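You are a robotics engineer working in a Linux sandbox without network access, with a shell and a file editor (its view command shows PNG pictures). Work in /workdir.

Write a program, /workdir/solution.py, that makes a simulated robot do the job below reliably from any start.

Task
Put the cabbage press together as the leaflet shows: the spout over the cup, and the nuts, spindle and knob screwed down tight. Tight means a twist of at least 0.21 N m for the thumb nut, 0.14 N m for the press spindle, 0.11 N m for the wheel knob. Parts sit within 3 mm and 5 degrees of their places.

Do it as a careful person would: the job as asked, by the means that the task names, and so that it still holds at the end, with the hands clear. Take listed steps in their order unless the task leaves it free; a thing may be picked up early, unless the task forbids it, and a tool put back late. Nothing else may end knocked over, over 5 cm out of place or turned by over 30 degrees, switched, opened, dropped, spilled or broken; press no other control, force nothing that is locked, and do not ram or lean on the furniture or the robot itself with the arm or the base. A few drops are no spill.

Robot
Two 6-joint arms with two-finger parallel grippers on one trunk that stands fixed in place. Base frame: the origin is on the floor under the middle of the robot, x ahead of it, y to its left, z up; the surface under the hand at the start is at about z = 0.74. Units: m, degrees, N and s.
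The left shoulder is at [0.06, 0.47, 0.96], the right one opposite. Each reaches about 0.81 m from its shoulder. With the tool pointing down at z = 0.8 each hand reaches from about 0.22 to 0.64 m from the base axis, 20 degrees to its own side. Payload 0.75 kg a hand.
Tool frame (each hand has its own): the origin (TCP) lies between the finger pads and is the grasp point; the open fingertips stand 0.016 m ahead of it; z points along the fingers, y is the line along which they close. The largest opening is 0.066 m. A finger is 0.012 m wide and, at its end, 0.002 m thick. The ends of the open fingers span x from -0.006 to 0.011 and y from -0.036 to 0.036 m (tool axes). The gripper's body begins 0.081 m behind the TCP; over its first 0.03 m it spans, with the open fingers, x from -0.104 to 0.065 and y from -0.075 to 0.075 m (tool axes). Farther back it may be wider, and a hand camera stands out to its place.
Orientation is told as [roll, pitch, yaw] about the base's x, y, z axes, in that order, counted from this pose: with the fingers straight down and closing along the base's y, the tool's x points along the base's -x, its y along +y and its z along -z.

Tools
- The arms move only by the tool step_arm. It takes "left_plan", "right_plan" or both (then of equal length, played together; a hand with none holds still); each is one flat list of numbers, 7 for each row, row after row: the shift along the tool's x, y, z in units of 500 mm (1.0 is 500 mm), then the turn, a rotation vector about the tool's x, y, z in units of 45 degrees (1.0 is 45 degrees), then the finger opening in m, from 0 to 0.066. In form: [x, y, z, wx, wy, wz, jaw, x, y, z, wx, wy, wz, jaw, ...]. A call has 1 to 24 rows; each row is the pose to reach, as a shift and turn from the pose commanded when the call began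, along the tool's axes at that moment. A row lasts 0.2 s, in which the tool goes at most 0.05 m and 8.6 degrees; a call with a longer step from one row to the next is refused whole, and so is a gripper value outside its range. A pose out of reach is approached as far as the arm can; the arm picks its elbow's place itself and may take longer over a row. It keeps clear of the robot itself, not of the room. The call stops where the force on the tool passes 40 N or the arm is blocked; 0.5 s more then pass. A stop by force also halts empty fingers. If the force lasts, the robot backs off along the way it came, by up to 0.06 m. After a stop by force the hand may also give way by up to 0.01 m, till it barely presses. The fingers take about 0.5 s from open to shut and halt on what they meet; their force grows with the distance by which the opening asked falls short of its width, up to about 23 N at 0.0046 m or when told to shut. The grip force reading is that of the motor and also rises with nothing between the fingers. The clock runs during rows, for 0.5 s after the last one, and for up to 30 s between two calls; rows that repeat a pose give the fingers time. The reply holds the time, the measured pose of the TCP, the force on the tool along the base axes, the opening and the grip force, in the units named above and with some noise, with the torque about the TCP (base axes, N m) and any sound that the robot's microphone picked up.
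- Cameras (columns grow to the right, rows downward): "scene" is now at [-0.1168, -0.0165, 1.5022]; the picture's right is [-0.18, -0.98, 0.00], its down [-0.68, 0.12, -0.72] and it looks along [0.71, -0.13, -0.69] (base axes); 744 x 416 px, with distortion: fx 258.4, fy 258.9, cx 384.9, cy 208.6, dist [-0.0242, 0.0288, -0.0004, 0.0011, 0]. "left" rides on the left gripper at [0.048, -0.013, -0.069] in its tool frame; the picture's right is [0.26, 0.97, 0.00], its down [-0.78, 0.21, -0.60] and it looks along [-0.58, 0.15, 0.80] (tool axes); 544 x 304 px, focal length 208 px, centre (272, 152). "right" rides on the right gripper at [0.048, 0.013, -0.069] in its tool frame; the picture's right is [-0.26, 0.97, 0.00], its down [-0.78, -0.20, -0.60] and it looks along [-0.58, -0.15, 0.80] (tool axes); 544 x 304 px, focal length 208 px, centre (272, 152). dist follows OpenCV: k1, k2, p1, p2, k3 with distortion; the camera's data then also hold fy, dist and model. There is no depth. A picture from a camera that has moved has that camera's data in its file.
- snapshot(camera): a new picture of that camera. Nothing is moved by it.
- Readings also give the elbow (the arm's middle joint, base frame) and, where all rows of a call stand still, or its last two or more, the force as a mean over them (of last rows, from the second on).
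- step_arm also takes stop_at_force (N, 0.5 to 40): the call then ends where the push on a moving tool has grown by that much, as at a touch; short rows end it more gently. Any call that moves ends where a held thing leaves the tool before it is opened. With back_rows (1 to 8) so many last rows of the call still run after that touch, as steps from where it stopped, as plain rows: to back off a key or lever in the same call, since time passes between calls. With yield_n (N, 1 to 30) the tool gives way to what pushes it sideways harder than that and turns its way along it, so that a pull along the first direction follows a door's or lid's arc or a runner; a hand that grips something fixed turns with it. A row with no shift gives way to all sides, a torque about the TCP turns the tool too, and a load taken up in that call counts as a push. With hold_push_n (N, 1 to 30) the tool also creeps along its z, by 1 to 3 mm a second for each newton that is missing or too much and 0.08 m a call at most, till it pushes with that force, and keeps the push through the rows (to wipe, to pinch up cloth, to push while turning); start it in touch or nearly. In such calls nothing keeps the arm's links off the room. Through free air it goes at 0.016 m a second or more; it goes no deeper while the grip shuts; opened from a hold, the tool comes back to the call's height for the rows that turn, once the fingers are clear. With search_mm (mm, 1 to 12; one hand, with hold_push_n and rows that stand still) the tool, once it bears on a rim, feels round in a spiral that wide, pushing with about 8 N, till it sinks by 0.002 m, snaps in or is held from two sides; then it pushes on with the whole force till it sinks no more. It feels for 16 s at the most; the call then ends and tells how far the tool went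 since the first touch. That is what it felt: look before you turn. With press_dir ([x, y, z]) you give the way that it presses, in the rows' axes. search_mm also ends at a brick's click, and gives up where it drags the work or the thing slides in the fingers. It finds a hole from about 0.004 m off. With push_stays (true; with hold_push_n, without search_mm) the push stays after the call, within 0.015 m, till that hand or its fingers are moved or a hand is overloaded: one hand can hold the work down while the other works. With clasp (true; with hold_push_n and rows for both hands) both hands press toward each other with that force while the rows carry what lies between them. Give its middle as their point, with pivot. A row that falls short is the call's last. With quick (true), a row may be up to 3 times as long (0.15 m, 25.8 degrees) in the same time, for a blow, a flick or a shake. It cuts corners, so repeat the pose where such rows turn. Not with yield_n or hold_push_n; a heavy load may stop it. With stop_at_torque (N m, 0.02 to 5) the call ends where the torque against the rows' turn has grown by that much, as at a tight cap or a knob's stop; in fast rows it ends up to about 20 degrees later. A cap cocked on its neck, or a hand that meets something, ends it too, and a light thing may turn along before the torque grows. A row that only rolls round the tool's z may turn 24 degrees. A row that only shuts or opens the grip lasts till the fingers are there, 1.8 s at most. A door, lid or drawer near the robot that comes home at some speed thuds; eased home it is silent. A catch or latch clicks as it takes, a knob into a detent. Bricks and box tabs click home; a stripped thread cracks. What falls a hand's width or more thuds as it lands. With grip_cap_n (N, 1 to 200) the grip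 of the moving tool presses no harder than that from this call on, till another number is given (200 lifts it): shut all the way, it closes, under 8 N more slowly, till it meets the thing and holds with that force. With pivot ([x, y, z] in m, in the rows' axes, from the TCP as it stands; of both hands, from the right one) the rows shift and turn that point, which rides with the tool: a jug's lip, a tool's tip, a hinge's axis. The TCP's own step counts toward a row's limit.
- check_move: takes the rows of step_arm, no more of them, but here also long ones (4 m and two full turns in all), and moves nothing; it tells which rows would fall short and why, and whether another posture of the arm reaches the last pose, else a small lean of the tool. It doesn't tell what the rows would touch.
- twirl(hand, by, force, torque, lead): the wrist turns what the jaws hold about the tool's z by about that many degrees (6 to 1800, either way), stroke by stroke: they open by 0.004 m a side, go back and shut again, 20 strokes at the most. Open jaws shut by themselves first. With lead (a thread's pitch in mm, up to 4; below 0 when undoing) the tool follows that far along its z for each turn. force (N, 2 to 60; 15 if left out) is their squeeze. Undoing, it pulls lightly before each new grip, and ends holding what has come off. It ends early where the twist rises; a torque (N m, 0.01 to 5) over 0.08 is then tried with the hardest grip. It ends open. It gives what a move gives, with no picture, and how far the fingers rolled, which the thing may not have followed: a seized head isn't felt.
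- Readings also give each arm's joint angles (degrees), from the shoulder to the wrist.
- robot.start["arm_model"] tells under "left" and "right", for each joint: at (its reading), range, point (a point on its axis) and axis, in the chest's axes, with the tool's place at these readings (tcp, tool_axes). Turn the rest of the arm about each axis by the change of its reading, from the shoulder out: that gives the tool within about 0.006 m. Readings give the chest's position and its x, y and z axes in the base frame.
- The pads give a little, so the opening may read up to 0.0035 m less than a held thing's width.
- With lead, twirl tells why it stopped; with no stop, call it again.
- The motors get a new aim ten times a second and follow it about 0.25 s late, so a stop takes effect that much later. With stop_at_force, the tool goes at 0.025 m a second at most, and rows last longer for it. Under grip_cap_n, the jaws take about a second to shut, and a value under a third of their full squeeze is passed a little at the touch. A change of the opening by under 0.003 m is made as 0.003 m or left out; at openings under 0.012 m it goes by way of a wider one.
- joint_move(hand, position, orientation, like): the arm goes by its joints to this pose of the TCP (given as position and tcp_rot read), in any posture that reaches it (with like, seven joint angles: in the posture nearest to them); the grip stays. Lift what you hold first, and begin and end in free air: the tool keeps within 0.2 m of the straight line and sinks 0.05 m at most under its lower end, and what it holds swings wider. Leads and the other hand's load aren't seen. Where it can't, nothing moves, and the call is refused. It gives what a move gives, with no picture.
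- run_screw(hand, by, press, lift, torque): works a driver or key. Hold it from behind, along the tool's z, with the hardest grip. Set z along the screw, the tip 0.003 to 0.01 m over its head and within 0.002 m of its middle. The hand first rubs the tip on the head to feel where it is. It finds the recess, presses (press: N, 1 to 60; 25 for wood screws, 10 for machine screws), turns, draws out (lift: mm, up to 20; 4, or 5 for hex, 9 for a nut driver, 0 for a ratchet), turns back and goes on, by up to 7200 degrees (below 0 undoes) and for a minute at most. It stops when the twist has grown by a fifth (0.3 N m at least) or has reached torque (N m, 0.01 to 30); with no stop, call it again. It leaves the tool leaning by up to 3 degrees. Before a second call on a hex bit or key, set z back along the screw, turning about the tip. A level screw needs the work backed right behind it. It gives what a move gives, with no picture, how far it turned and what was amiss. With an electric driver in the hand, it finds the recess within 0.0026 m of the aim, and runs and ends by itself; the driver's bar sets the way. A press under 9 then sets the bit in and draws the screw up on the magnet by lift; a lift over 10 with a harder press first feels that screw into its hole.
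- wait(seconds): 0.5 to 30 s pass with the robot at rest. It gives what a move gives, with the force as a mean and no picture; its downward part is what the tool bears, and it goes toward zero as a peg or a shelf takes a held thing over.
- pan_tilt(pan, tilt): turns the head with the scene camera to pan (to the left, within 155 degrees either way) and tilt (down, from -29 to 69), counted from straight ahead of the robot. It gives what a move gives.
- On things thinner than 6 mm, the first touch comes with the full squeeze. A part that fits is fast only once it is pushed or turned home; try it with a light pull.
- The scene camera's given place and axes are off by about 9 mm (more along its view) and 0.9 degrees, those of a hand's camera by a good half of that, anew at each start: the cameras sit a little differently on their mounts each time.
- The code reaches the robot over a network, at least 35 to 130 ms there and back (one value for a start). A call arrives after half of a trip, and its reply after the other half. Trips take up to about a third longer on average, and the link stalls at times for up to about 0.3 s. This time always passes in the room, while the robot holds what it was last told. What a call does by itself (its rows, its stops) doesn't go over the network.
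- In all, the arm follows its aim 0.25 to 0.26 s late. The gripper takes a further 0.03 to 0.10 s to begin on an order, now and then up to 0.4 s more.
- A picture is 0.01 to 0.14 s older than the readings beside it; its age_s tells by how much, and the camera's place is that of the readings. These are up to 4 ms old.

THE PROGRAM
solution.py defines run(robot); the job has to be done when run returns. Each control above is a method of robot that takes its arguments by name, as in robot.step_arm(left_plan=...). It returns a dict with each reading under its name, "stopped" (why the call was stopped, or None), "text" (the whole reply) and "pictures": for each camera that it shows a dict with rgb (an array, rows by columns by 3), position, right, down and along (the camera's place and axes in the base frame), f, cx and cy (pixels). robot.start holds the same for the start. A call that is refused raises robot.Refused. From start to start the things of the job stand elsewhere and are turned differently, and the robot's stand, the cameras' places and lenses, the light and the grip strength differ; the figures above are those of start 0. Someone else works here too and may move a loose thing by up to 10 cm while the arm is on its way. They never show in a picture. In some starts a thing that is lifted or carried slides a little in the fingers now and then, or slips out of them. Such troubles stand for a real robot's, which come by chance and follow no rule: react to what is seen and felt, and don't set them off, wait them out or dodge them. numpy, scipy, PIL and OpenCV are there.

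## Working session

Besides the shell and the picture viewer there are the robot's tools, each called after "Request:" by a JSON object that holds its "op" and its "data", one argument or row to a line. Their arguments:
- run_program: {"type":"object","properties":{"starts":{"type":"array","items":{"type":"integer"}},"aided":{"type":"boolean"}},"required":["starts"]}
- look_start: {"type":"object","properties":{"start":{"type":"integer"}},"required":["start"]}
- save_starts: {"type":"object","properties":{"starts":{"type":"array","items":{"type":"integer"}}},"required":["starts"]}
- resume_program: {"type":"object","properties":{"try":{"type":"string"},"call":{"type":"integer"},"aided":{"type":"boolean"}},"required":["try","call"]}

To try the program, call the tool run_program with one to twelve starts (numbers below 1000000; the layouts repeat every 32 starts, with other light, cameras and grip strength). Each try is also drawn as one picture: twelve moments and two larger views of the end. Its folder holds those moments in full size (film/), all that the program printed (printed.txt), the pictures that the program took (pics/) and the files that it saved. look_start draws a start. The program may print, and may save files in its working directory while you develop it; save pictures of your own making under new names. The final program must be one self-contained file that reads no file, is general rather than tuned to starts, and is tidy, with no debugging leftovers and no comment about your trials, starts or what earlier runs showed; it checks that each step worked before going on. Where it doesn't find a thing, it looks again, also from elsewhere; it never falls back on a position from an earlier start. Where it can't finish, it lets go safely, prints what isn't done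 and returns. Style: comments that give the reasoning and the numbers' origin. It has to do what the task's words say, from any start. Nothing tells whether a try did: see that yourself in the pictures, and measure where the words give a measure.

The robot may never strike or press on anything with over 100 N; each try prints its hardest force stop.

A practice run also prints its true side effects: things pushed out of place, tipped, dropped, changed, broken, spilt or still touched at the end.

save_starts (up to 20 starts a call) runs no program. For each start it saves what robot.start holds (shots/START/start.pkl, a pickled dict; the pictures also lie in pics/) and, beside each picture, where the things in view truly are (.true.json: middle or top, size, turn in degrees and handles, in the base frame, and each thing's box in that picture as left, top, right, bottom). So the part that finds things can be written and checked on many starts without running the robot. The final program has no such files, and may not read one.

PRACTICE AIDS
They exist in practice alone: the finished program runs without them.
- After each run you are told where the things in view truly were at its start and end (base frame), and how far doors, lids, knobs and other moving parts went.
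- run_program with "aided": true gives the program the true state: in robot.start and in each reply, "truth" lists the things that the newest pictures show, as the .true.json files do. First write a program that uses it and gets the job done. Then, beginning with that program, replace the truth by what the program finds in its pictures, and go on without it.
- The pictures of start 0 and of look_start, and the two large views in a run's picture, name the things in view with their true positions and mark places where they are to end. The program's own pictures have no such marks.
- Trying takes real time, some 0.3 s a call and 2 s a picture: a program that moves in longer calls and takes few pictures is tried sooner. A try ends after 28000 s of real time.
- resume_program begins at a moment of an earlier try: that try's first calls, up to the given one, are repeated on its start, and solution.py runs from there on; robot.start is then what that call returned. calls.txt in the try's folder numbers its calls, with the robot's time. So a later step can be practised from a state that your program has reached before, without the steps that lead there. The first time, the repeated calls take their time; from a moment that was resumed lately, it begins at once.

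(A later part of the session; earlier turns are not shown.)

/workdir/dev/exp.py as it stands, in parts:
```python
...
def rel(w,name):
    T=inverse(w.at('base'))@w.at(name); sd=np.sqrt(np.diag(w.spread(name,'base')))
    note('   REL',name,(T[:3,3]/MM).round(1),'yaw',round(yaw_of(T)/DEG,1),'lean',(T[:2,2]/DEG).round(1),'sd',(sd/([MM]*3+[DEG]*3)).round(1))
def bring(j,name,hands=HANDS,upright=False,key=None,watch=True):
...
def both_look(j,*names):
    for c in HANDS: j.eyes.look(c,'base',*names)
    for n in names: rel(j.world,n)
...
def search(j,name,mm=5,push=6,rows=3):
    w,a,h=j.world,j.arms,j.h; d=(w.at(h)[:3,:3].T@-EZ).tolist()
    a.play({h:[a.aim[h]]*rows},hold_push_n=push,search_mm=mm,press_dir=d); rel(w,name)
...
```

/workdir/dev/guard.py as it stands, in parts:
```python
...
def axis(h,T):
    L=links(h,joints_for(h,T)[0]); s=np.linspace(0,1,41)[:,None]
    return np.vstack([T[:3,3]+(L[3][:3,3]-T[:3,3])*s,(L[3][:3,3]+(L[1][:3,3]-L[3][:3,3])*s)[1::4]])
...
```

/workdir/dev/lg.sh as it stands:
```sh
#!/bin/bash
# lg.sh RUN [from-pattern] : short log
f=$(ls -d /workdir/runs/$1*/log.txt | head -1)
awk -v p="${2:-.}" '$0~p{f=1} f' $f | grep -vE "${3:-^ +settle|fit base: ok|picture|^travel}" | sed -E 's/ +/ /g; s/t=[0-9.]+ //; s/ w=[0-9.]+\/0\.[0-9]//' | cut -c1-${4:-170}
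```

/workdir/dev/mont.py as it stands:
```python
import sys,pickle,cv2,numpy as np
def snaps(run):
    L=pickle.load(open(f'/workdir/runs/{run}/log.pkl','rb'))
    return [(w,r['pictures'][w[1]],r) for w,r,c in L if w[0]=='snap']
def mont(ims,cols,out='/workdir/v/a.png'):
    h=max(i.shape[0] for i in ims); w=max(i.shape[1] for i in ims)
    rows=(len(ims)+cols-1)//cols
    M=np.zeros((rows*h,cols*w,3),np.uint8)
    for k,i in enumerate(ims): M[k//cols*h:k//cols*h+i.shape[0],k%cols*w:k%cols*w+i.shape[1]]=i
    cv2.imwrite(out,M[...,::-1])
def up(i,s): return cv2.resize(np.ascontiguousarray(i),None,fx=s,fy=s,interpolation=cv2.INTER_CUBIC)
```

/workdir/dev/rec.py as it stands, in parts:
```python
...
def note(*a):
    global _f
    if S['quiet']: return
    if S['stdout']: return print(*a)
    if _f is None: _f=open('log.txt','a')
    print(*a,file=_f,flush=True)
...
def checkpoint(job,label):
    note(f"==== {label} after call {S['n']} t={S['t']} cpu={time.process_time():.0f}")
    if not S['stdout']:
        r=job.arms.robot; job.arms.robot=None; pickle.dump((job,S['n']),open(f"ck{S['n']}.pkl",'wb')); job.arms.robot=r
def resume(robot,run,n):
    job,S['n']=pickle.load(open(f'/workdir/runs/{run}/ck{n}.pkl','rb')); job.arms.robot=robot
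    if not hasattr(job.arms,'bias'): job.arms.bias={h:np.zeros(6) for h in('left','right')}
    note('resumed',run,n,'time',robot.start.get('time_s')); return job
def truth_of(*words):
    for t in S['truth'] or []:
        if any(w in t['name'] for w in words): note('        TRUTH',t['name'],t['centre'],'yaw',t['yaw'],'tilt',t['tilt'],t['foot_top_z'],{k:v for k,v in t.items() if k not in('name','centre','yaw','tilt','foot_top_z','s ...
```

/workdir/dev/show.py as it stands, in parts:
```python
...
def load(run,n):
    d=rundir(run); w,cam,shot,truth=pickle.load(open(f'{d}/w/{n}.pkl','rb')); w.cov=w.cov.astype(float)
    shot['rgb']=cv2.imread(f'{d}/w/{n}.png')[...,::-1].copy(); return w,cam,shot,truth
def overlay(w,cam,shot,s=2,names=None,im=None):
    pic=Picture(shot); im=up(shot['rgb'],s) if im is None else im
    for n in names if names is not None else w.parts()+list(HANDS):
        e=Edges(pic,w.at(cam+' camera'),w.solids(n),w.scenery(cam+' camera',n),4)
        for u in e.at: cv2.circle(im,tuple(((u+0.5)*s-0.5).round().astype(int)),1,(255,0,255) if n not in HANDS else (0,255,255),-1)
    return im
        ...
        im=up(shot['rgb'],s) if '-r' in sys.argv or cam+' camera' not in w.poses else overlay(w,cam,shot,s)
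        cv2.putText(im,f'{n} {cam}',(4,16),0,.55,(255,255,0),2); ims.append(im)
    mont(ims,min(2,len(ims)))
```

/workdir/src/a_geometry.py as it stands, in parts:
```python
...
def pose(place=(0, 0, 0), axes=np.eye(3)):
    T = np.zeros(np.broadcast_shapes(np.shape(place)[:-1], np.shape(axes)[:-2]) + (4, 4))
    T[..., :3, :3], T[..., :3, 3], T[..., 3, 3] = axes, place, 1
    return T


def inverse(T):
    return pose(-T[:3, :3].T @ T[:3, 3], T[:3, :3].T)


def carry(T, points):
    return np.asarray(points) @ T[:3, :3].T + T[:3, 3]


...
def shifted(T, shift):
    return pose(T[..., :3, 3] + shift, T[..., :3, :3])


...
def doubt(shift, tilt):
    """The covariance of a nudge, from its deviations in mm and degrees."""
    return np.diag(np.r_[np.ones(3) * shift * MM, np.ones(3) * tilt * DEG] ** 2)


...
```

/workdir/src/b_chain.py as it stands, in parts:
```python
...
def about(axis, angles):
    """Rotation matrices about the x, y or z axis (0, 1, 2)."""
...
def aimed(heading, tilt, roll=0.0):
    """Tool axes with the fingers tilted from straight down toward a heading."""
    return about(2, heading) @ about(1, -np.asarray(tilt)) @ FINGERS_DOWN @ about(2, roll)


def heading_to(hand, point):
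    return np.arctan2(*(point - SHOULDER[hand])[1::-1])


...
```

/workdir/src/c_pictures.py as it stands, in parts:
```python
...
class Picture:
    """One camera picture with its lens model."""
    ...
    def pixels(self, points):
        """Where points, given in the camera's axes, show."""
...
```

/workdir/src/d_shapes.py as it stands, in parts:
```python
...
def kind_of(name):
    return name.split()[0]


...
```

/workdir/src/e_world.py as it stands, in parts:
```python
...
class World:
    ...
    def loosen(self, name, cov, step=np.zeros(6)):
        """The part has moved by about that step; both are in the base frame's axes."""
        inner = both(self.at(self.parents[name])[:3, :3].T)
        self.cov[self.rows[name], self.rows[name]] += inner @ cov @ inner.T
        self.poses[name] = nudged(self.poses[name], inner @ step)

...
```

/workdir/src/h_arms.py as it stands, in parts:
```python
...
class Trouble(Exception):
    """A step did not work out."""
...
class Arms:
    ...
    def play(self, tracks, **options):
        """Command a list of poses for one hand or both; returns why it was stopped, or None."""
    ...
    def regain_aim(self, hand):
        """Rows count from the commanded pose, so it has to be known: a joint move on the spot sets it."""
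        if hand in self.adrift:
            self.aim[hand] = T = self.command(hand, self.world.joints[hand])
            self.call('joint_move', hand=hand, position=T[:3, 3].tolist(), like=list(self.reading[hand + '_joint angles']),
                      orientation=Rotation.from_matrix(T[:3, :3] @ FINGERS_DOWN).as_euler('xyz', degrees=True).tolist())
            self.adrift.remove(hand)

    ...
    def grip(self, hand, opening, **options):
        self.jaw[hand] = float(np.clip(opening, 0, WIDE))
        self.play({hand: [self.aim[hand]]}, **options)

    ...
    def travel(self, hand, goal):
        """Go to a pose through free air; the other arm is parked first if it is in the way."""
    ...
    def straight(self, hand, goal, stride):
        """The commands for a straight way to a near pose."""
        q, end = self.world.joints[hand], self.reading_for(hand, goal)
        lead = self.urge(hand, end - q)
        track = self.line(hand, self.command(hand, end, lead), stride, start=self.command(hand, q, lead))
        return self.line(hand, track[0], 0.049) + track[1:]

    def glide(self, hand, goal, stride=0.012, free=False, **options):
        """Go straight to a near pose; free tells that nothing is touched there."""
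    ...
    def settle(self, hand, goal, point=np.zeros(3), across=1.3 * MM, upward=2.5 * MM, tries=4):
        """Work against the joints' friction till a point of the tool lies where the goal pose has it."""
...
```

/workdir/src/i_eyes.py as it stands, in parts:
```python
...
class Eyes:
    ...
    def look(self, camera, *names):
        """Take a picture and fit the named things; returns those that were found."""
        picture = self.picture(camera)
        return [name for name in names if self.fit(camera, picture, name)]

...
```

Request:
{"op": "resume_program", "data": {
  "try": "042_start7",
  "call": 469,
  "aided": true
}}

```text
start 7: the program crashed; ended at 784 s after 38 calls; force stops 0; side effects: none; picture: runs/043_start7/film.png
truly, at the start (base frame, m): juice cup middle [0.356, 0.288, 0.753], turned 63.0 degrees; juice pan middle [0.335, 0.474, 0.755], turned -17.0 degrees; slatted press basket middle [0.497, 0.325, 0.771], turned 174.0 degrees; press plunger middle [0.276, -0.071, 0.772], turned -90.0 degrees; column sleeve middle [0.506, -0.073, 0.812], turned -83.0 degrees; column sleeve middle [0.513, -0.128, 0.812], turned -83.0 degrees; cross beam middle [0.367, -0.142, 0.748], turned -93.0 degrees; hand wheel middle [0.269, -0.186, 0.747], turned -107.0 degrees; thumb nut middle [0.559, 0.132, 0.747], turned 41.0 degrees; thumb nut middle [0.244, 0.024, 0.747], turned -93.0 degrees; press spindle middle [0.593, -0.195, 0.753], turned 23.0 degrees; wheel knob middle [0.266, 0.339, 0.751], turned 47.0 degrees; press base middle [0.419, 0.11, 0.823], turned -90.0 degrees; peg board middle [0.514, -0.133, 0.758], turned -83.0 degrees; press leaflet middle [0.706, 0.134, 0.873], turned -91.0 degrees; red dip pot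 middle [0.52, 0.57, 0.762], turned -90.0 degrees
truly, at the end (base frame, m): juice cup middle [0.368, 0.11, 0.767], turned 45.0 degrees; juice pan middle [0.435, 0.11, 0.795], turned -90.0 degrees; slatted press basket middle [0.446, 0.11, 0.821], turned 91.0 degrees; press plunger middle [0.446, 0.108, 0.827], turned -60.0 degrees; column sleeve middle [0.446, 0.195, 0.814], turned -147.0 degrees; column sleeve middle [0.445, 0.025, 0.814], turned -45.0 degrees; cross beam middle [0.446, 0.11, 0.883], turned -90.0 degrees; hand wheel middle [0.269, -0.186, 0.747], turned -107.0 degrees; thumb nut middle [0.559, 0.132, 0.747], turned 41.0 degrees; thumb nut middle [0.445, 0.195, 0.898], turned -150.0 degrees; press spindle middle [0.446, 0.11, 0.902], turned 35.0 degrees; wheel knob middle [0.266, 0.339, 0.751], turned 47.0 degrees; press base middle [0.419, 0.11, 0.823], turned -90.0 degrees; press leaflet middle [0.706, 0.134, 0.873], turned -91.0 degrees; peg board middle [0.511, -0.132, 0.758], turned -82.0 degrees
Traceback (most recent call last):
  File "solution.py", line 6, in run
    sc.screw(name,pose((0,0,.120)),h); j.eyes.look(h,'base','beam',name); rel(w,name); truth_of('spindle','plunger','beam'); checkpoint(j,'spindle tight')
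    ~~~~~~~~^^^^^^^^^^^^^^^^^^^^^^^^^
  File "/workdir/src/k_screws.py", line 81, in screw
    tight = self.stroke(hand, name, seat, slow=left < (thread.pitch + 1.2) * MM)
  File "/workdir/src/k_screws.py", line 55, in stroke
    raise Trouble(f'turning the {name}: {stopped}')
h_arms.Trouble: turning the spindle: stopped in row 24 (left hand): the held thing left the tool; the commanded pose is now the measured one
```

```bash
cd /workdir; export OMP_NUM_THREADS=1 OPENBLAS_NUM_THREADS=1; dev/lg.sh 043 . 'fit b[a-z]*: ok|picture|#[0-9]+ [LR] n=[0-9]+ p=[^S]*$' 150; cat runs/043*/printed.txt | tail
```

```text
resumed 042_start7 469 time 716.5
travel right [ 0.29 -0.4 1.06] spare 20.0 rows 2
 #470 R n=1 p=[ 289.1 -400. 1058.6] F=[-7.5, -0.5, -4.1] 
travel left [0.449 0.111 0.967] spare 0.1 rows 3
 #471 L n=2 p=[448.2 110.7 965.4] F=[-4.6, 4.0, -3.4] 
 fit spindle: ok q=0.75 n=89 sur=1 step=[-0.2 -0.3 -0.3 0.2 0.1 -0. ]
 LEFT spindle 20.8
 TRUTH press spindle [0.446, 0.11, 0.922] yaw 140.0 tilt 0 [0.88, 0.963] 
 settle left [ 0.3 0.2 -29.2] 0.3 [ 0. 0. 0. 0. -0.1 -0.1]
 #473 L n=3 p=[449.5 111.5 937.5] F=[-0.1, -1.1, 3.2] 
 settle left [-0.7 -0.6 -1. ] 0.5 [ 0. 0.1 0.1 0. -0.1 0.3]
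 #474 L n=1 p=[448.9 110.9 936.3] F=[3.8, -3.5, 8.0] w=26.9/33.7 
 #475 L n=1 p=[449. 111. 936.1] F=[5.3, -5.8, 10.4] w=26.9/33.4 
 #476 L n=14 p=[448.2 110.4 930.8] F=[-5.1, 3.8, 4.0] w=26.9/32.8 {'stop_at_torque': 0.12} 
 ROLL 311 at 157 M 0.13 
 #477 L n=1 p=[448.6 110.5 927.5] F=[1.1, -1.5, 2.7] 
 #478 L n=14 p=[448.1 111.4 923.9] F=[2.1, -2.1, 1.4] 
 ROLL -316 at -157 M -0.1 
 fit spindle: ok q=0.77 n=113 sur=1 step=[-0. -0. -0.2 0.5 -0.3 -0.1]
 LEFT spindle 15.4
 TRUTH press spindle [0.446, 0.11, 0.916] yaw -177.0 tilt 0 [0.875, 0.957] 
 settle left [ 0.4 -0.5 6.9] 1.1 [ 0. 0.1 0.1 0. -0.1 0.3]
 #480 L n=1 p=[448.6 110.7 926. ] F=[0.4, -1.4, -5.7] 
 settle left [0.2 0.3 5. ] 0.4 [ 0. -0.3 -0.3 -0. 0.3 0.1]
 #481 L n=1 p=[448.2 110.5 931.2] F=[0.7, -1.0, -4.6] 
 settle left [ 0.5 0.5 -0.2] 0.4 [ 0. -0.5 0.2 -0. -0.2 -0.1]
 #482 L n=1 p=[448.7 110.7 931.9] F=[2.6, -2.9, -1.8] w=26.6/33.0 
 #483 L n=1 p=[448.9 110.7 931.8] F=[5.8, -5.2, 0.3] w=26.6/32.9 
 #484 L n=14 p=[448.8 110.3 927.4] F=[1.9, -2.4, -0.6] w=26.4/32.7 {'stop_at_torque': 0.12} 
 ROLL 311 at 158 M 0.15 
 #485 L n=1 p=[449.4 110.1 927.1] F=[0.2, -1.2, -3.4] 
 #486 L n=14 p=[451. 109.5 928.4] F=[9.8, -9.5, 0.1] 
 ROLL -316 at -157 M -0.09 
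 fit spindle: ok q=0.77 n=105 sur=1 step=[ 0.1 -0. 0.1 0.3 -0. -0. ]
 LEFT spindle 10.2
 TRUTH press spindle [0.446, 0.11, 0.911] yaw -129.0 tilt 0 [0.87, 0.952] 
 settle left [-2.2 1.5 -2.9] 1.3 [ 0. -0.5 0.2 -0. -0.2 -0.1]
 #488 L n=1 p=[449.4 111.7 927.9] F=[4.5, -1.8, 2.2] 
 settle left [-0.6 -0.7 -2.1] 0.3 [-0. -0.3 0.2 -0. -0.2 -0.2]
 #489 L n=1 p=[447.6 111.7 924.1] F=[4.9, -3.4, 3.1] 
 settle left [ 1.2 -0.7 1.7] 0.4 [-0. -0.1 -0.5 -0.1 0.5 0.3]
 #490 L n=1 p=[448.1 112. 924. ] F=[-0.8, 1.7, 1.5] w=26.9/32.8 
 #491 L n=1 p=[448.6 112. 923.8] F=[4.9, -4.4, 5.1] w=26.9/33.4 
 #492 L n=14 p=[447.1 110.9 918.4] F=[6.3, -7.0, 7.9] w=26.9/33.0 {'stop_at_torque': 0.12} 
 ROLL 311 at 158 M 0.17 
 #493 L n=1 p=[446.7 110.2 917.5] F=[1.4, -1.6, 2.3] 
 #494 L n=14 p=[445.8 110.7 915.1] F=[-4.8, 4.5, 0.0] 
 ROLL -316 at -157 M -0.08 
 fit spindle: ok q=0.78 n=109 sur=0 step=[-0. 0.1 0.1 0.2 -0.1 0. ]
 LEFT spindle 5.0
 TRUTH press spindle [0.446, 0.11, 0.906] yaw -85.0 tilt 0 [0.865, 0.947] 
 settle left [2.9 0.3 5.4] 1.6 [-0. -0.1 -0.5 -0.1 0.5 0.3]
 #496 L n=1 p=[449. 111. 922.3] F=[-0.2, 0.2, -3.8] 
 settle left [-0.3 0. -1.6] 0.5 [ 0. -0.1 -0.2 -0.1 0.1 -0.2]
 #497 L n=1 p=[448.7 110.2 924. ] F=[-0.4, -0.9, -0.8] w=26.4/33.0 
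 #498 L n=1 p=[448.8 110.2 923.9] F=[8.4, -9.6, 2.9] w=26.4/33.2 
 #499 L n=24 p=[448.7 110.1 920.4] F=[-1.5, -1.4, 0.7] w=26.2/33.0 {'stop_at_torque': 0.12} 
 #500 L n=8 p=[457.2 107. 920.8] F=[11.8, -11.6, 1.4] w=23.5/33.3 {'stop_at_torque': 0.12} 
 ROLL 311 at 157 M 0.35 
 #501 L n=1 p=[453.6 110.4 920.8] F=[6.1, -6.3, 0.8] 
 #502 L n=14 p=[453.9 110.9 920.1] F=[6.8, -4.7, 0.1] 
 ROLL -316 at -157 M -0.14 
 fit spindle: ok q=0.79 n=105 sur=1 step=[ 0.1 0.3 1. 0.2 -0.1 0. ]
 LEFT spindle 0.7
 TRUTH press spindle [0.446, 0.11, 0.902] yaw 35.0 tilt 0 [0.861, 0.943] 
 settle left [-5.4 0.4 -4.2] 1.2 [ 0. -0.1 -0.2 -0.1 0.1 -0.2]
 #504 L n=1 p=[448.2 112. 916.7] F=[0.9, 1.4, -0.4] 
 settle left [ 0.5 -1. -0.4] 0.4 [-0. -0.1 -0.1 -0.1 -0.3 -0. ]
 #505 L n=1 p=[448.2 111.8 916.7] F=[0.5, 0.6, -0.2] w=26.6/33.3 
 #506 L n=1 p=[448.7 110.9 916.8] F=[8.1, -8.7, 6.3] w=26.4/33.0 
 #507 L n=24 p=[457.4 130.2 915.7] F=[-1.2, 0.2, -0.2] w=0.0/25.3 {'stop_at_torque': 0.12} STOP stopped in row 24 (left hand): the held thing left the
 ROLL 312 at 76 M -0.03 stopped in row 24 (left hand): the held thing left the tool; the commanded pose is now the measured one
  File "solution.py", line 6, in run
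    sc.screw(name,pose((0,0,.120)),h); j.eyes.look(h,'base','beam',name); rel(w,name); truth_of('spindle','plunger','beam'); checkpoint(j,'spindle tight')
    ~~~~~~~~^^^^^^^^^^^^^^^^^^^^^^^^^
  File "/workdir/src/k_screws.py", line 81, in screw
    tight = self.stroke(hand, name, seat, slow=left < (thread.pitch + 1.2) * MM)
  File "/workdir/src/k_screws.py", line 55, in stroke
    raise Trouble(f'turning the {name}: {stopped}')
h_arms.Trouble: turning the spindle: stopped in row 24 (left hand): the held thing left the tool; the commanded pose is now the measured one
```

```bash
cd /workdir; export OMP_NUM_THREADS=1 OPENBLAS_NUM_THREADS=1; grep -h ROLL runs/040*/log.txt | cut -c1-120; cat > src/k_screws.py <<'E'
from j_skills import *

# ----------------------------------------------------------------------------
# Screwing down, by strokes of the wrist's roll with the fingers upright on the part's axis.
# ----------------------------------------------------------------------------

# Pitch and length of each thread in mm, from the parts' descent, and the task's twist in N m.
Thread = namedtuple('Thread', 'pitch length tight')
THREADS = dict(nut=Thread(1.25, 8, 0.21), spindle=Thread(6, 31, 0.14), knob=Thread(1.25, 8, 0.11))
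STROKE = 158 * DEG                       # to either side of the roll's middle
MARGIN = 0.075                           # N m beyond the twist asked: twice the scatter of its reading


def upright(hand, point, roll=0.0):
    """The pose with the fingers straight down at a point and the wrist's roll at that angle."""
    return pose(point, aimed(heading_to(hand, point), 0, roll))


def rolled(T, angle, pitch=0.0):
    """The rows that roll the tool from a pose, 23.5 degrees at a time, and follow a thread."""
    count = int(np.ceil(abs(angle) / (23.5 * DEG)))
    return [T @ pose(EZ * pitch * MM * part / (2 * np.pi), about(2, part)) for part in angle * np.arange(1, count + 1) / count]


class Screwing:
    """One part being screwed down by one hand."""

    def __init__(self, arms, eyes, name, seat, hand):
        self.arms, self.eyes, self.world = arms, eyes, arms.world
        self.name, self.seat, self.hand, self.thread = name, seat, hand, THREADS[kind_of(name)]
        self.width = GRIPS[kind_of(name)].width
        self.frictions = [0.14]          # what the roll reads while it turns freely, in N m

    def twist(self):
        return self.arms.reading[self.hand + '_moment'][2] - np.median(self.frictions)

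    def roll(self):
        return self.world.joints[self.hand][5]

    def to_go(self):
        return (self.world.at(self.name) - self.world.at('base') @ self.seat)[2, 3]

    def grip_pose(self):
        """Over the thread's axis, with the wrist wound back and the fingertips clear of what the part comes down on."""
        _, _, (height, *_), ahead = HOLDS[kind_of(self.name)]
        place = (self.world.at('base') @ self.seat)[:3, 3] + EZ * max(self.to_go() + (height + ahead) * MM, 21 * MM)
        return upright(self.hand, place, self.world.offsets[self.hand][5] - STROKE)

    def turn_by(self, angle, press=0.0):
        arms, hand, before = self.arms, self.hand, self.roll()
        stopped = arms.play({hand: rolled(arms.aim[hand] @ pose(press * EZ), angle, self.thread.pitch)}, stop_at_torque=0.05)
        note('   ROLL', round(angle / DEG), 'at', round(self.roll() / DEG), 'M', arms.reading[hand + '_moment'][2], round(self.twist(), 2), stopped or '')  #dev
        if stopped and 'torque' not in stopped:
            raise Trouble(f'turning the {self.name}: {stopped}')
        sunk = (self.roll() - before) / (2 * np.pi) * self.thread.pitch
        self.world.loosen(self.name, doubt(np.array([0, 0, 0.4 * sunk]), 0), -sunk * MM * np.eye(6)[2])

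    def stroke(self):
        """Grip and turn as far as the wrist goes; True once the part is tight."""
        arms, hand, wanted = self.arms, self.hand, self.thread.tight + MARGIN
        arms.settle(hand, self.grip_pose(), across=1.5 * MM, upward=2 * MM, tries=3)
        arms.grip(hand, 0)
        if abs(self.world.opening[hand] - self.width) > 4 * MM:
            raise Trouble(f'the grip on the {self.name} is {self.world.opening[hand] / MM:.0f} mm wide')
        press, twist, loaded = 2 * MM, 0, 0      # a slight push keeps the part on its thread
        while self.roll() < STROKE - 2 * DEG:
            # A stop by torque comes late, and fingers that slip for long walk off the part.
            # So the last millimetres go in short steps, with a reading after each.
            free = (self.to_go() / MM - 1.2) / self.thread.pitch * 2 * np.pi
            angle = max(free, 20 * DEG) if twist < 0.07 else np.clip((wanted - twist) / 0.012, 4, 10) * DEG
            self.turn_by(min(angle, STROKE - self.roll()), press)
            press, twist = 0, self.twist()
            if twist < 0.07:
                self.frictions.append(arms.reading[hand + '_moment'][2])
            loaded = loaded + 1 if twist > 0.07 else 0
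            if twist >= wanted + EXTRA.get(self.name, 0):
                return True
            if loaded >= 10:
                return twist >= self.thread.tight
        return False

    def run(self):
        arms, world, hand = self.arms, self.world, self.hand
        arms.travel(OTHER[hand], PARK[OTHER[hand]])          # the camera's bracket sweeps a wide circle
        arms.jaw[hand] = self.width + 17 * MM
        arms.travel(hand, shifted(self.grip_pose(), 0.03 * EZ))
        for _ in range(int(self.thread.length / self.thread.pitch * np.pi / STROKE) + 5):
            self.eyes.look(hand, 'base', 'beam', self.name)
            note('   LEFT', self.name, round(self.to_go() / MM, 1)); truth_of(kind_of(self.name))  #dev
            tight = self.stroke()
            arms.grip(hand, self.width + 17 * MM)
            arms.regain_aim(hand)
            if tight:
                break
            back = -STROKE - self.roll()
            over = arms.straight(hand, self.grip_pose() @ pose(axes=about(2, -back)), 0.02)
            if arms.play({hand: over + rolled(over[-1], back)}):
                raise Trouble(f'the {hand} wrist was stopped while it wound back')
        arms.glide(hand, shifted(world.at(hand), 0.04 * EZ), free=True)
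        if not tight:
            raise Trouble(f'the {self.name} did not get tight')
EXTRA = {}
E
cat > solution.py <<'E'
import sys; sys.path.insert(0,'/workdir/dev')
from exp import *
def run(robot):
    j=resume(robot,'042_start7',469); w=j.world; a=j.arms; name='spindle'; h='left'; EXTRA['spindle']=.3
    w.loosen(name,doubt(.3,.3),np.r_[0,0,-.010,0,0,0])
    try: Screwing(a,j.eyes,name,pose((0,0,.120)),h).run()
    except Trouble as e: note('TROUBLE',e)
    j.eyes.look(h,'base','beam',name); rel(w,name); truth_of('spindle','plunger','beam'); checkpoint(j,'spindle tight')
    name='wheel'; h=bring(j,name,('right',)); both_look(j,name); truth_of('wheel'); checkpoint(j,'hover')
    search(j,name,4,4); both_look(j,name); truth_of('wheel'); checkpoint(j,'in')
E
```

```text
   ROLL 60 went 59.6 lag 1.1 M [0.17, -0.01, 0.33] 
   ROLL 9.166666666666666 went 8.9 lag 1.4 M [0.02, 0.04, 0.57] 
```

Request:
{"op": "resume_program", "data": {
  "try": "042_start7",
  "call": 469,
  "aided": true
}}

```text
start 7: the program crashed; ended at 722 s after 6 calls; force stops 0; side effects: cp spindle is still touched; picture: runs/044_start7/film.png
truly, at the start (base frame, m): juice cup middle [0.356, 0.288, 0.753], turned 63.0 degrees; juice pan middle [0.335, 0.474, 0.755], turned -17.0 degrees; slatted press basket middle [0.497, 0.325, 0.771], turned 174.0 degrees; press plunger middle [0.276, -0.071, 0.772], turned -90.0 degrees; column sleeve middle [0.506, -0.073, 0.812], turned -83.0 degrees; column sleeve middle [0.513, -0.128, 0.812], turned -83.0 degrees; cross beam middle [0.367, -0.142, 0.748], turned -93.0 degrees; hand wheel middle [0.269, -0.186, 0.747], turned -107.0 degrees; thumb nut middle [0.559, 0.132, 0.747], turned 41.0 degrees; thumb nut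 middle [0.244, 0.024, 0.747], turned -93.0 degrees; press spindle middle [0.593, -0.195, 0.753], turned 23.0 degrees; wheel knob middle [0.266, 0.339, 0.751], turned 47.0 degrees; press base middle [0.419, 0.11, 0.823], turned -90.0 degrees; peg board middle [0.514, -0.133, 0.758], turned -83.0 degrees; press leaflet middle [0.706, 0.134, 0.873], turned -91.0 degrees; red dip pot middle [0.52, 0.57, 0.762], turned -90.0 degrees
truly, at the end (base frame, m): juice cup middle [0.368, 0.11, 0.767], turned 45.0 degrees; juice pan middle [0.435, 0.11, 0.795], turned -90.0 degrees; slatted press basket middle [0.445, 0.11, 0.821], turned 91.0 degrees; press plunger middle [0.446, 0.108, 0.827], turned -60.0 degrees; column sleeve middle [0.445, 0.195, 0.814], turned -147.0 degrees; column sleeve middle [0.445, 0.025, 0.814], turned -45.0 degrees; cross beam middle [0.446, 0.11, 0.883], turned -90.0 degrees; hand wheel middle [0.269, -0.186, 0.747], turned -107.0 degrees; thumb nut middle [0.559, 0.132, 0.747], turned 41.0 degrees; thumb nut middle [0.445, 0.195, 0.898], turned -150.0 degrees; press spindle middle [0.446, 0.11, 0.922], turned 140.0 degrees; wheel knob middle [0.266, 0.339, 0.751], turned 47.0 degrees; press base middle [0.419, 0.11, 0.823], turned -90.0 degrees; press leaflet middle [0.706, 0.134, 0.873], turned -91.0 degrees; peg board middle [0.511, -0.132, 0.758], turned -82.0 degrees
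Traceback (most recent call last):
  File "solution.py", line 6, in run
    try: Screwing(a,j.eyes,name,pose((0,0,.120)),h).run()
         ~~~~~~~~~~~~~~~~~~~~~~~~~~~~~~~~~~~~~~~~~~~~~~^^
  File "/workdir/src/k_screws.py", line 90, in run
    tight = self.stroke()
  File "/workdir/src/k_screws.py", line 71, in stroke
    self.turn_by(min(angle, STROKE - self.roll()), press)
    ~~~~~~~~~~~~^^^^^^^^^^^^^^^^^^^^^^^^^^^^^^^^^^^^^^^^^
  File "/workdir/src/k_screws.py", line 51, in turn_by
    stopped = arms.play({hand: rolled(arms.aim[hand] @ pose(press * EZ), angle, self.thread.pitch)}, stop_at_torque=0.05)
  File "/workdir/src/h_arms.py", line 82, in play
    reading = self.call('step_arm', **plans, **options)
  File "/workdir/src/h_arms.py", line 58, in call
    self.reading = getattr(self.robot, control)(**arguments)
                   ~~~~~~~~~~~~~~~~~~~~~~~~~~~~^^^^^^^^^^^^^
Refused: row 1 steps farther than a row can; nothing moved
```

```bash
cd /workdir; export OMP_NUM_THREADS=1 OPENBLAS_NUM_THREADS=1; dev/lg.sh 044 . 'fit (base|beam|spindle): ok|settle|picture|#[0-9]+ [LR] n=[0-9]+ p=[^S]*$' 150; cat runs/044*/printed.txt | tail -3
```

```text
resumed 042_start7 469 time 716.5
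travel right [ 0.29 -0.4 1.06] spare 20.0 rows 2
 #470 R n=1 p=[ 289.1 -400. 1058.6] F=[-7.5, -0.5, -4.1] 
travel left [0.449 0.111 0.967] spare 0.1 rows 3
 #471 L n=2 p=[448.2 110.7 965.4] F=[-4.8, 4.2, -3.6] 
 LEFT spindle 20.8
 TRUTH press spindle [0.446, 0.11, 0.922] yaw 140.0 tilt 0 [0.88, 0.963] 
 #473 L n=3 p=[449.4 111.9 936. ] F=[0.4, -1.4, 3.1] 
 #474 L n=1 p=[448.7 111.4 935.9] F=[-2.7, 1.9, 3.7] w=26.9/33.0 
Refused: row 1 steps farther than a row can; nothing moved
```

```bash
cd /workdir; python - <<'E'
p='src/k_screws.py'; s=open(p).read()
s=s.replace("""        stopped = arms.play({hand: rolled(arms.aim[hand] @ pose(press * EZ), angle, self.thread.pitch)}, stop_at_torque=0.05)
""","""        start = arms.aim[hand] @ pose(press * EZ)
        stopped = arms.play({hand: [start] * (press > 0) + rolled(start, angle, self.thread.pitch)}, stop_at_torque=0.05)
""").replace("np.clip((wanted - twist) / 0.012, 4, 10)","np.clip((wanted - twist) / 0.02, 3, 8)")
open(p,'w').write(s)
E
```

```text
(no output)
```

Request:
{"op": "resume_program", "data": {
  "try": "042_start7",
  "call": 469,
  "aided": true
}}

```text
start 7: the program ran to its end; ended at 828 s after 66 calls; force stops 0; side effects: cp wheel is still touched; picture: runs/045_start7/film.png
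truly, at the start (base frame, m): juice cup middle [0.356, 0.288, 0.753], turned 63.0 degrees; juice pan middle [0.335, 0.474, 0.755], turned -17.0 degrees; slatted press basket middle [0.497, 0.325, 0.771], turned 174.0 degrees; press plunger middle [0.276, -0.071, 0.772], turned -90.0 degrees; column sleeve middle [0.506, -0.073, 0.812], turned -83.0 degrees; column sleeve middle [0.513, -0.128, 0.812], turned -83.0 degrees; cross beam middle [0.367, -0.142, 0.748], turned -93.0 degrees; hand wheel middle [0.269, -0.186, 0.747], turned -107.0 degrees; thumb nut middle [0.559, 0.132, 0.747], turned 41.0 degrees; thumb nut middle [0.244, 0.024, 0.747], turned -93.0 degrees; press spindle middle [0.593, -0.195, 0.753], turned 23.0 degrees; wheel knob middle [0.266, 0.339, 0.751], turned 47.0 degrees; press base middle [0.419, 0.11, 0.823], turned -90.0 degrees; peg board middle [0.514, -0.133, 0.758], turned -83.0 degrees; press leaflet middle [0.706, 0.134, 0.873], turned -91.0 degrees; red dip pot middle [0.52, 0.57, 0.762], turned -90.0 degrees
truly, at the end (base frame, m): juice cup middle [0.368, 0.11, 0.767], turned 45.0 degrees; juice pan middle [0.435, 0.11, 0.795], turned -90.0 degrees; slatted press basket middle [0.445, 0.11, 0.821], turned 91.0 degrees; press plunger middle [0.446, 0.108, 0.827], turned -60.0 degrees; column sleeve middle [0.445, 0.195, 0.814], turned -147.0 degrees; column sleeve middle [0.445, 0.025, 0.814], turned -45.0 degrees; cross beam middle [0.446, 0.11, 0.883], turned -90.0 degrees; hand wheel middle [0.442, 0.121, 0.949], turned 108.0 degrees; thumb nut middle [0.559, 0.132, 0.747], turned 41.0 degrees; thumb nut middle [0.445, 0.195, 0.898], turned -150.0 degrees; press spindle middle [0.446, 0.11, 0.902], turned 35.0 degrees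; wheel knob middle [0.266, 0.339, 0.751], turned 47.0 degrees; press base middle [0.419, 0.11, 0.823], turned -90.0 degrees; press leaflet middle [0.706, 0.134, 0.873], turned -91.0 degrees; peg board middle [0.511, -0.132, 0.758], turned -82.0 degrees
```

```bash
cd /workdir; export OMP_NUM_THREADS=1 OPENBLAS_NUM_THREADS=1; dev/lg.sh 045 . 'fit (base|beam|spindle): ok|settle|picture|#[0-9]+ [LR] n=[0-9]+ p=[^S]*$' 150; cat runs/045*/printed.txt | tail -3
```

```text
resumed 042_start7 469 time 716.5
travel right [ 0.29 -0.4 1.06] spare 20.0 rows 2
 #470 R n=1 p=[ 289.1 -400. 1058.6] F=[-7.5, -0.5, -4.1] 
travel left [0.449 0.111 0.967] spare 0.1 rows 3
 #471 L n=2 p=[448.2 110.7 965.4] F=[-4.6, 4.0, -3.4] 
 LEFT spindle 20.8
 TRUTH press spindle [0.446, 0.11, 0.922] yaw 140.0 tilt 0 [0.88, 0.963] 
 #473 L n=3 p=[449.4 111.5 937.2] F=[-0.2, -1.1, 3.2] 
 #474 L n=1 p=[448.9 110.9 936.6] F=[-0.5, 1.0, 6.2] w=26.9/33.7 
 #475 L n=15 p=[448.3 110.5 930.8] F=[2.3, -3.2, 7.5] w=26.9/32.9 {'stop_at_torque': 0.05} 
 ROLL 316 at 157 M 0.16 0.02 
 #476 L n=1 p=[449.1 110.4 929.6] F=[-0.5, 0.1, 4.0] 
 #477 L n=15 p=[449.2 109.7 931.7] F=[-7.5, 6.8, -0.6] 
 LEFT spindle 15.4
 TRUTH press spindle [0.446, 0.11, 0.916] yaw -176.0 tilt 0 [0.875, 0.957] 
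 #479 L n=1 p=[449.4 109.7 931.9] F=[-6.9, 5.2, 0.1] w=26.6/32.7 
 #480 L n=15 p=[449.8 110. 926.5] F=[0.3, -2.0, 6.1] w=26.4/33.1 {'stop_at_torque': 0.05} 
 ROLL 316 at 157 M 0.16 0.01 
 #481 L n=1 p=[450.6 109.4 926.2] F=[-1.3, 0.9, 1.3] 
 #482 L n=15 p=[449.4 112.8 921.6] F=[8.6, -7.8, -0.6] 
 LEFT spindle 10.2
 TRUTH press spindle [0.446, 0.11, 0.911] yaw -129.0 tilt 0 [0.87, 0.952] 
 #484 L n=1 p=[449.8 111. 922.9] F=[4.4, -3.1, -3.2] 
 #485 L n=1 p=[449.3 111.4 924.5] F=[1.8, -2.0, -4.0] 
 #486 L n=1 p=[448.7 111.3 925. ] F=[0.8, 0.4, -1.6] w=26.9/32.6 
 #487 L n=15 p=[447.6 110.5 919.9] F=[5.1, -5.1, 0.2] w=26.9/32.6 {'stop_at_torque': 0.05} 
 ROLL 316 at 157 M 0.15 -0.01 
 #488 L n=1 p=[448.2 110.2 920.2] F=[4.3, -3.1, -2.8] 
 #489 L n=15 p=[449.4 111.7 923.8] F=[2.9, -2.6, -0.7] 
 LEFT spindle 5.0
 TRUTH press spindle [0.446, 0.11, 0.906] yaw -84.0 tilt 0 [0.865, 0.947] 
 #491 L n=1 p=[448.3 111.4 922. ] F=[3.2, -2.2, 2.0] 
 #492 L n=1 p=[448.2 112. 920.5] F=[5.5, -4.2, 3.6] w=26.4/32.5 
 #493 L n=11 p=[447.9 108.5 916.2] F=[7.5, -6.8, 4.2] w=26.2/32.5 {'stop_at_torque': 0.05} 
 ROLL 229 at 69 M 0.3 0.14 
 #494 L n=1 p=[447.8 108.6 916.1] F=[3.3, -3.5, 3.4] w=26.2/32.7 {'stop_at_torque': 0.05} 
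 ROLL 4 at 73 M 0.35 0.19 
 #495 L n=1 p=[447.7 108.6 916. ] F=[5.7, -5.7, 3.9] w=26.2/33.0 {'stop_at_torque': 0.05} 
 ROLL 3 at 76 M 0.4 0.25 
 #496 L n=1 p=[447.6 108.7 916. ] F=[4.1, -3.2, 2.3] w=26.2/32.5 {'stop_at_torque': 0.05} 
 ROLL 3 at 79 M 0.37 0.22 
 #497 L n=1 p=[447.5 108.7 916. ] F=[4.0, -4.0, 2.6] w=26.2/32.9 {'stop_at_torque': 0.05} 
 ROLL 3 at 82 M 0.41 0.26 
 #498 L n=1 p=[447.5 108.8 915.9] F=[4.1, -4.8, 3.0] w=26.4/33.3 {'stop_at_torque': 0.05} 
 ROLL 3 at 85 M 0.48 0.32 
 #499 L n=1 p=[447.7 109.4 915.8] F=[4.0, -5.6, 4.2] w=26.4/33.0 {'stop_at_torque': 0.05} 
 ROLL 3 at 88 M 0.63 0.48 
 #500 L n=1 p=[447.9 109.8 915.8] F=[4.2, -5.7, 3.2] w=26.6/32.9 {'stop_at_torque': 0.05} 
 ROLL 3 at 90 M 0.81 0.66 
 #501 L n=1 p=[447.5 110. 914.7] F=[2.9, -3.0, 2.1] 
 #502 L n=4 p=[446.9 109.9 952.9] F=[0.5, -0.7, -4.5] 
 REL spindle [ 0.6 -0.3 121.3] yaw 28.6 lean [-0.2 -0.4] sd [0.3 0.3 0.8 0.2 0.2 2.5]
 TRUTH press plunger [0.446, 0.108, 0.827] yaw -60.0 tilt 0 [0.795, 0.86] 
 TRUTH cross beam [0.445, 0.11, 0.883] yaw -90.0 tilt 0 [0.875, 0.891] 
 TRUTH press spindle [0.445, 0.11, 0.902] yaw 35.0 tilt 0 [0.861, 0.943] 
==== spindle tight after call 503 cpu=3
MOVE wheel right 3.4232083821308583
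travel right [ 0.319 -0.201 0.793] spare 7.0 rows 12
 #504 R n=12 p=[ 320.7 -198.7 794.9] F=[-7.2, -8.3, 3.0] 
 fit wheel: ok q=0.89 n=283 sur=5 step=[ 0.3 -0.8 1.3 -0.1 0.1 -0.9]
 #506 R n=2 p=[ 312.5 -205.9 774.5] F=[1.3, 1.6, 1.9] 
 #507 R n=1 p=[ 313.6 -206.6 772.7] F=[1.0, 2.3, 2.7] 
 fit wheel: ok q=0.88 n=283 sur=6 step=[-0.4 -0. 0.6 0.1 0. 0.8]
 #509 R n=2 p=[ 309.5 -210.8 754.9] F=[1.1, 1.9, 3.0] 
 fit wheel: ok q=0.85 n=293 sur=2 step=[-0. -0.5 0. -0. -0.2 -0.1]
 #511 R n=1 p=[ 309.1 -210.7 754.4] F=[2.0, 0.4, 4.7] w=7.0/32.8 
 #512 R n=4 p=[ 308. -211.8 792.2] F=[8.3, 6.2, -6.4] w=7.0/32.7 
 fit wheel: ok q=0.90 n=276 sur=1 step=[ 0.2 -0.9 0.2 0.3 0.1 1. ]
 in hand [ 1. -0.5 -1.3 0.3 -0.5 -0.7]
travel left [0.29 0.4 1.06] spare 2.0 rows 21
 #514 L n=24 p=[ 375. 316.6 1074.1] F=[7.5, -3.9, 4.0] 
 #515 L n=12 p=[ 289.5 400.2 1063.3] F=[4.7, -2.3, 2.5] 
travel right [0.407 0.115 0.981] spare 2.4 rows 30
 #516 R n=24 p=[ 319.3 -106. 915.9] F=[-5.0, -7.1, -1.0] w=7.0/33.2 
 #517 R n=24 p=[407.5 112.3 985.8] F=[-11.0, -16.9, -4.5] w=7.0/33.0 
travel left [0.41 0.182 1.03 ] spare 20.0 rows 12
 #518 L n=18 p=[ 409.4 184. 1027.8] F=[-5.8, 4.4, -0.6] 
 fit base: out of sight
 fit wheel: ok q=0.70 n=227 sur=2 step=[-0.3 -0.3 -0.6 0.7 -0.6 -0.5]
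 fit base: out of sight
 fit wheel: ok q=0.88 n=275 sur=1 step=[ 0. 0.2 -0.2 -0.2 0.2 0.4]
 REL wheel [ 0.9 -1.7 231.8] yaw 104.9 lean [-0.3 -0.9] sd [0.6 0.6 0.5 0.3 0.3 0.3]
 in hand [ 1. -0.5 -1.2 0.1 -0. -0.9]
 #521 R n=2 p=[408.8 116.3 977.2] F=[-4.3, -7.8, -0.7] w=7.0/33.2 
 #522 R n=1 p=[404.8 114.5 964.6] F=[-3.0, -3.9, 1.1] w=7.0/33.0 
 #523 R n=1 p=[406.7 115.7 964.5] F=[13.4, 19.6, 0.7] w=7.0/32.8 
 #524 R n=1 p=[407. 114.9 972.4] F=[0.6, 0.5, -6.1] w=7.0/33.0 
 fit base: out of sight
 fit wheel: ok q=0.79 n=234 sur=7 step=[-0.5 -0.9 -0.3 0.4 0.4 -0.1]
 fit wheel: ok q=0.88 n=276 sur=1 step=[ 0. 0. -0. -0.2 0. 0.2]
 REL wheel [ -0.2 -0.2 217.5] yaw 104.8 lean [ 0.6 -0.2] sd [0.5 0.5 0.5 0.2 0.2 0.3]
 in hand [ 1. -0.5 -1.2 0.2 -0. -0.8]
 #527 R n=1 p=[408.3 113.6 965.9] F=[11.3, 16.6, 0.6] w=7.0/32.7 
 #528 R n=1 p=[406.3 114.9 966. ] F=[-8.4, -12.4, -3.6] w=7.0/33.1 
 #529 R n=1 p=[406.8 114.9 965.1] F=[-11.0, -16.8, -3.6] w=7.0/32.8 
 #530 R n=1 p=[406.5 115.1 962.3] F=[-9.9, -14.1, -2.0] w=7.0/33.4 
 fit base: out of sight
 fit wheel: ok q=0.79 n=243 sur=4 step=[-0.1 0.2 -0.5 0.3 0.2 0. ]
 fit wheel: ok q=0.87 n=276 sur=0 step=[ 0. 0. -0. -0.1 0. 0.1]
 REL wheel [ -0.3 0.4 207.6] yaw 105.0 lean [0.1 0.1] sd [0.5 0.5 0.5 0.2 0.2 0.2]
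 TRUTH hand wheel [0.445, 0.11, 0.954] yaw 105.0 tilt 0 [0.948, 0.961] 
 TRUTH wheel knob [0.266, 0.339, 0.751] yaw 47.0 tilt 0 [0.74, 0.763] 
==== hover after call 532 cpu=5
 #533 R n=3 p=[406.4 121. 940.1] F=[-7.4, -11.0, -1.1] w=8.3/32.5 {'hold_push_n': 4, 'search_mm': 4, 'press_dir': [-0.645, 0.002, 0.764]} STOP stopped
 REL wheel [ 0.2 7.9 187.2] yaw 106.7 lean [-2.2 -1.6] sd [0.5 0.5 0.5 0.2 0.2 0.2]
 fit base: out of sight
 fit wheel: NO q=0.29 n=252 sur=1 step=[-0.2 -0.3 -0.2 0.1 0. 0. ]
 fit wheel: ok q=0.52 n=250 sur=18 step=[ 1.2 -2.4 12.5 -8.7 -15.8 -2.8]
 fit wheel: NO q=0.27 n=288 sur=18 step=[-1.3 1.7 1. 0.8 -0.2 1.7]
 fit wheel: ok q=0.76 n=287 sur=14 step=[-1.5 4.8 3. 0.8 -3.1 5.4]
 REL wheel [ 0.5 10.1 202.5] yaw 107.4 lean [-20.9 5. ] sd [0.5 0.5 0.5 0.3 0.4 0.3]
 TRUTH hand wheel [0.442, 0.121, 0.949] yaw 108.0 tilt 23 [0.918, 0.98] 
 TRUTH wheel knob [0.266, 0.339, 0.751] yaw 47.0 tilt 0 [0.74, 0.763] 
==== in after call 535 cpu=7
```

```bash
cd /workdir; export OMP_NUM_THREADS=1 OPENBLAS_NUM_THREADS=1; grep "#533" runs/045*/log.txt | cut -c150-; cat > dev/zoom.py <<'E'
"""zoom.py RUN name scale N.. : crops round a part"""
import sys; sys.path[:0]=['/workdir/dev','/workdir/src']
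from show import *
run,name,s=sys.argv[1],sys.argv[2],float(sys.argv[3]); ims=[]
for n in [x for x in sys.argv[4:] if x[0]!='-']:
    w,cam,shot,tr=load(run,n); pic=Picture(shot); u=pic.pixels(carry(inverse(w.at(cam+' camera'))@w.at(name),MIDDLE[kind_of(name)]))
    im=overlay(w,cam,shot,s) if '-o' in sys.argv else up(shot['rgb'],s); im=np.pad(im,((300,300),(300,300),(0,0))); x,y=(np.clip(u,0,pic.extent)*s).astype(int)+300
    im=im[y-220:y+220,x-260:x+260].copy(); cv2.putText(im,f'{n} {cam}',(4,16),0,.55,(255,255,0),2); ims.append(im)
mont(ims,min(3,len(ims)))
E
python dev/zoom.py 045 wheel 3 505 510 531 532 534 535
```

```text
4]} STOP stopped in row 3 (right hand): it sank and bears again, or is held from two sides; the commanded pose is now the measured one the right tool went since the first touch: [-0.0021, 0.0029, -0.016] | stopped in row 3 (right hand): it sank and bears again, or is held from two sides; the commanded pose is now the measured one
```

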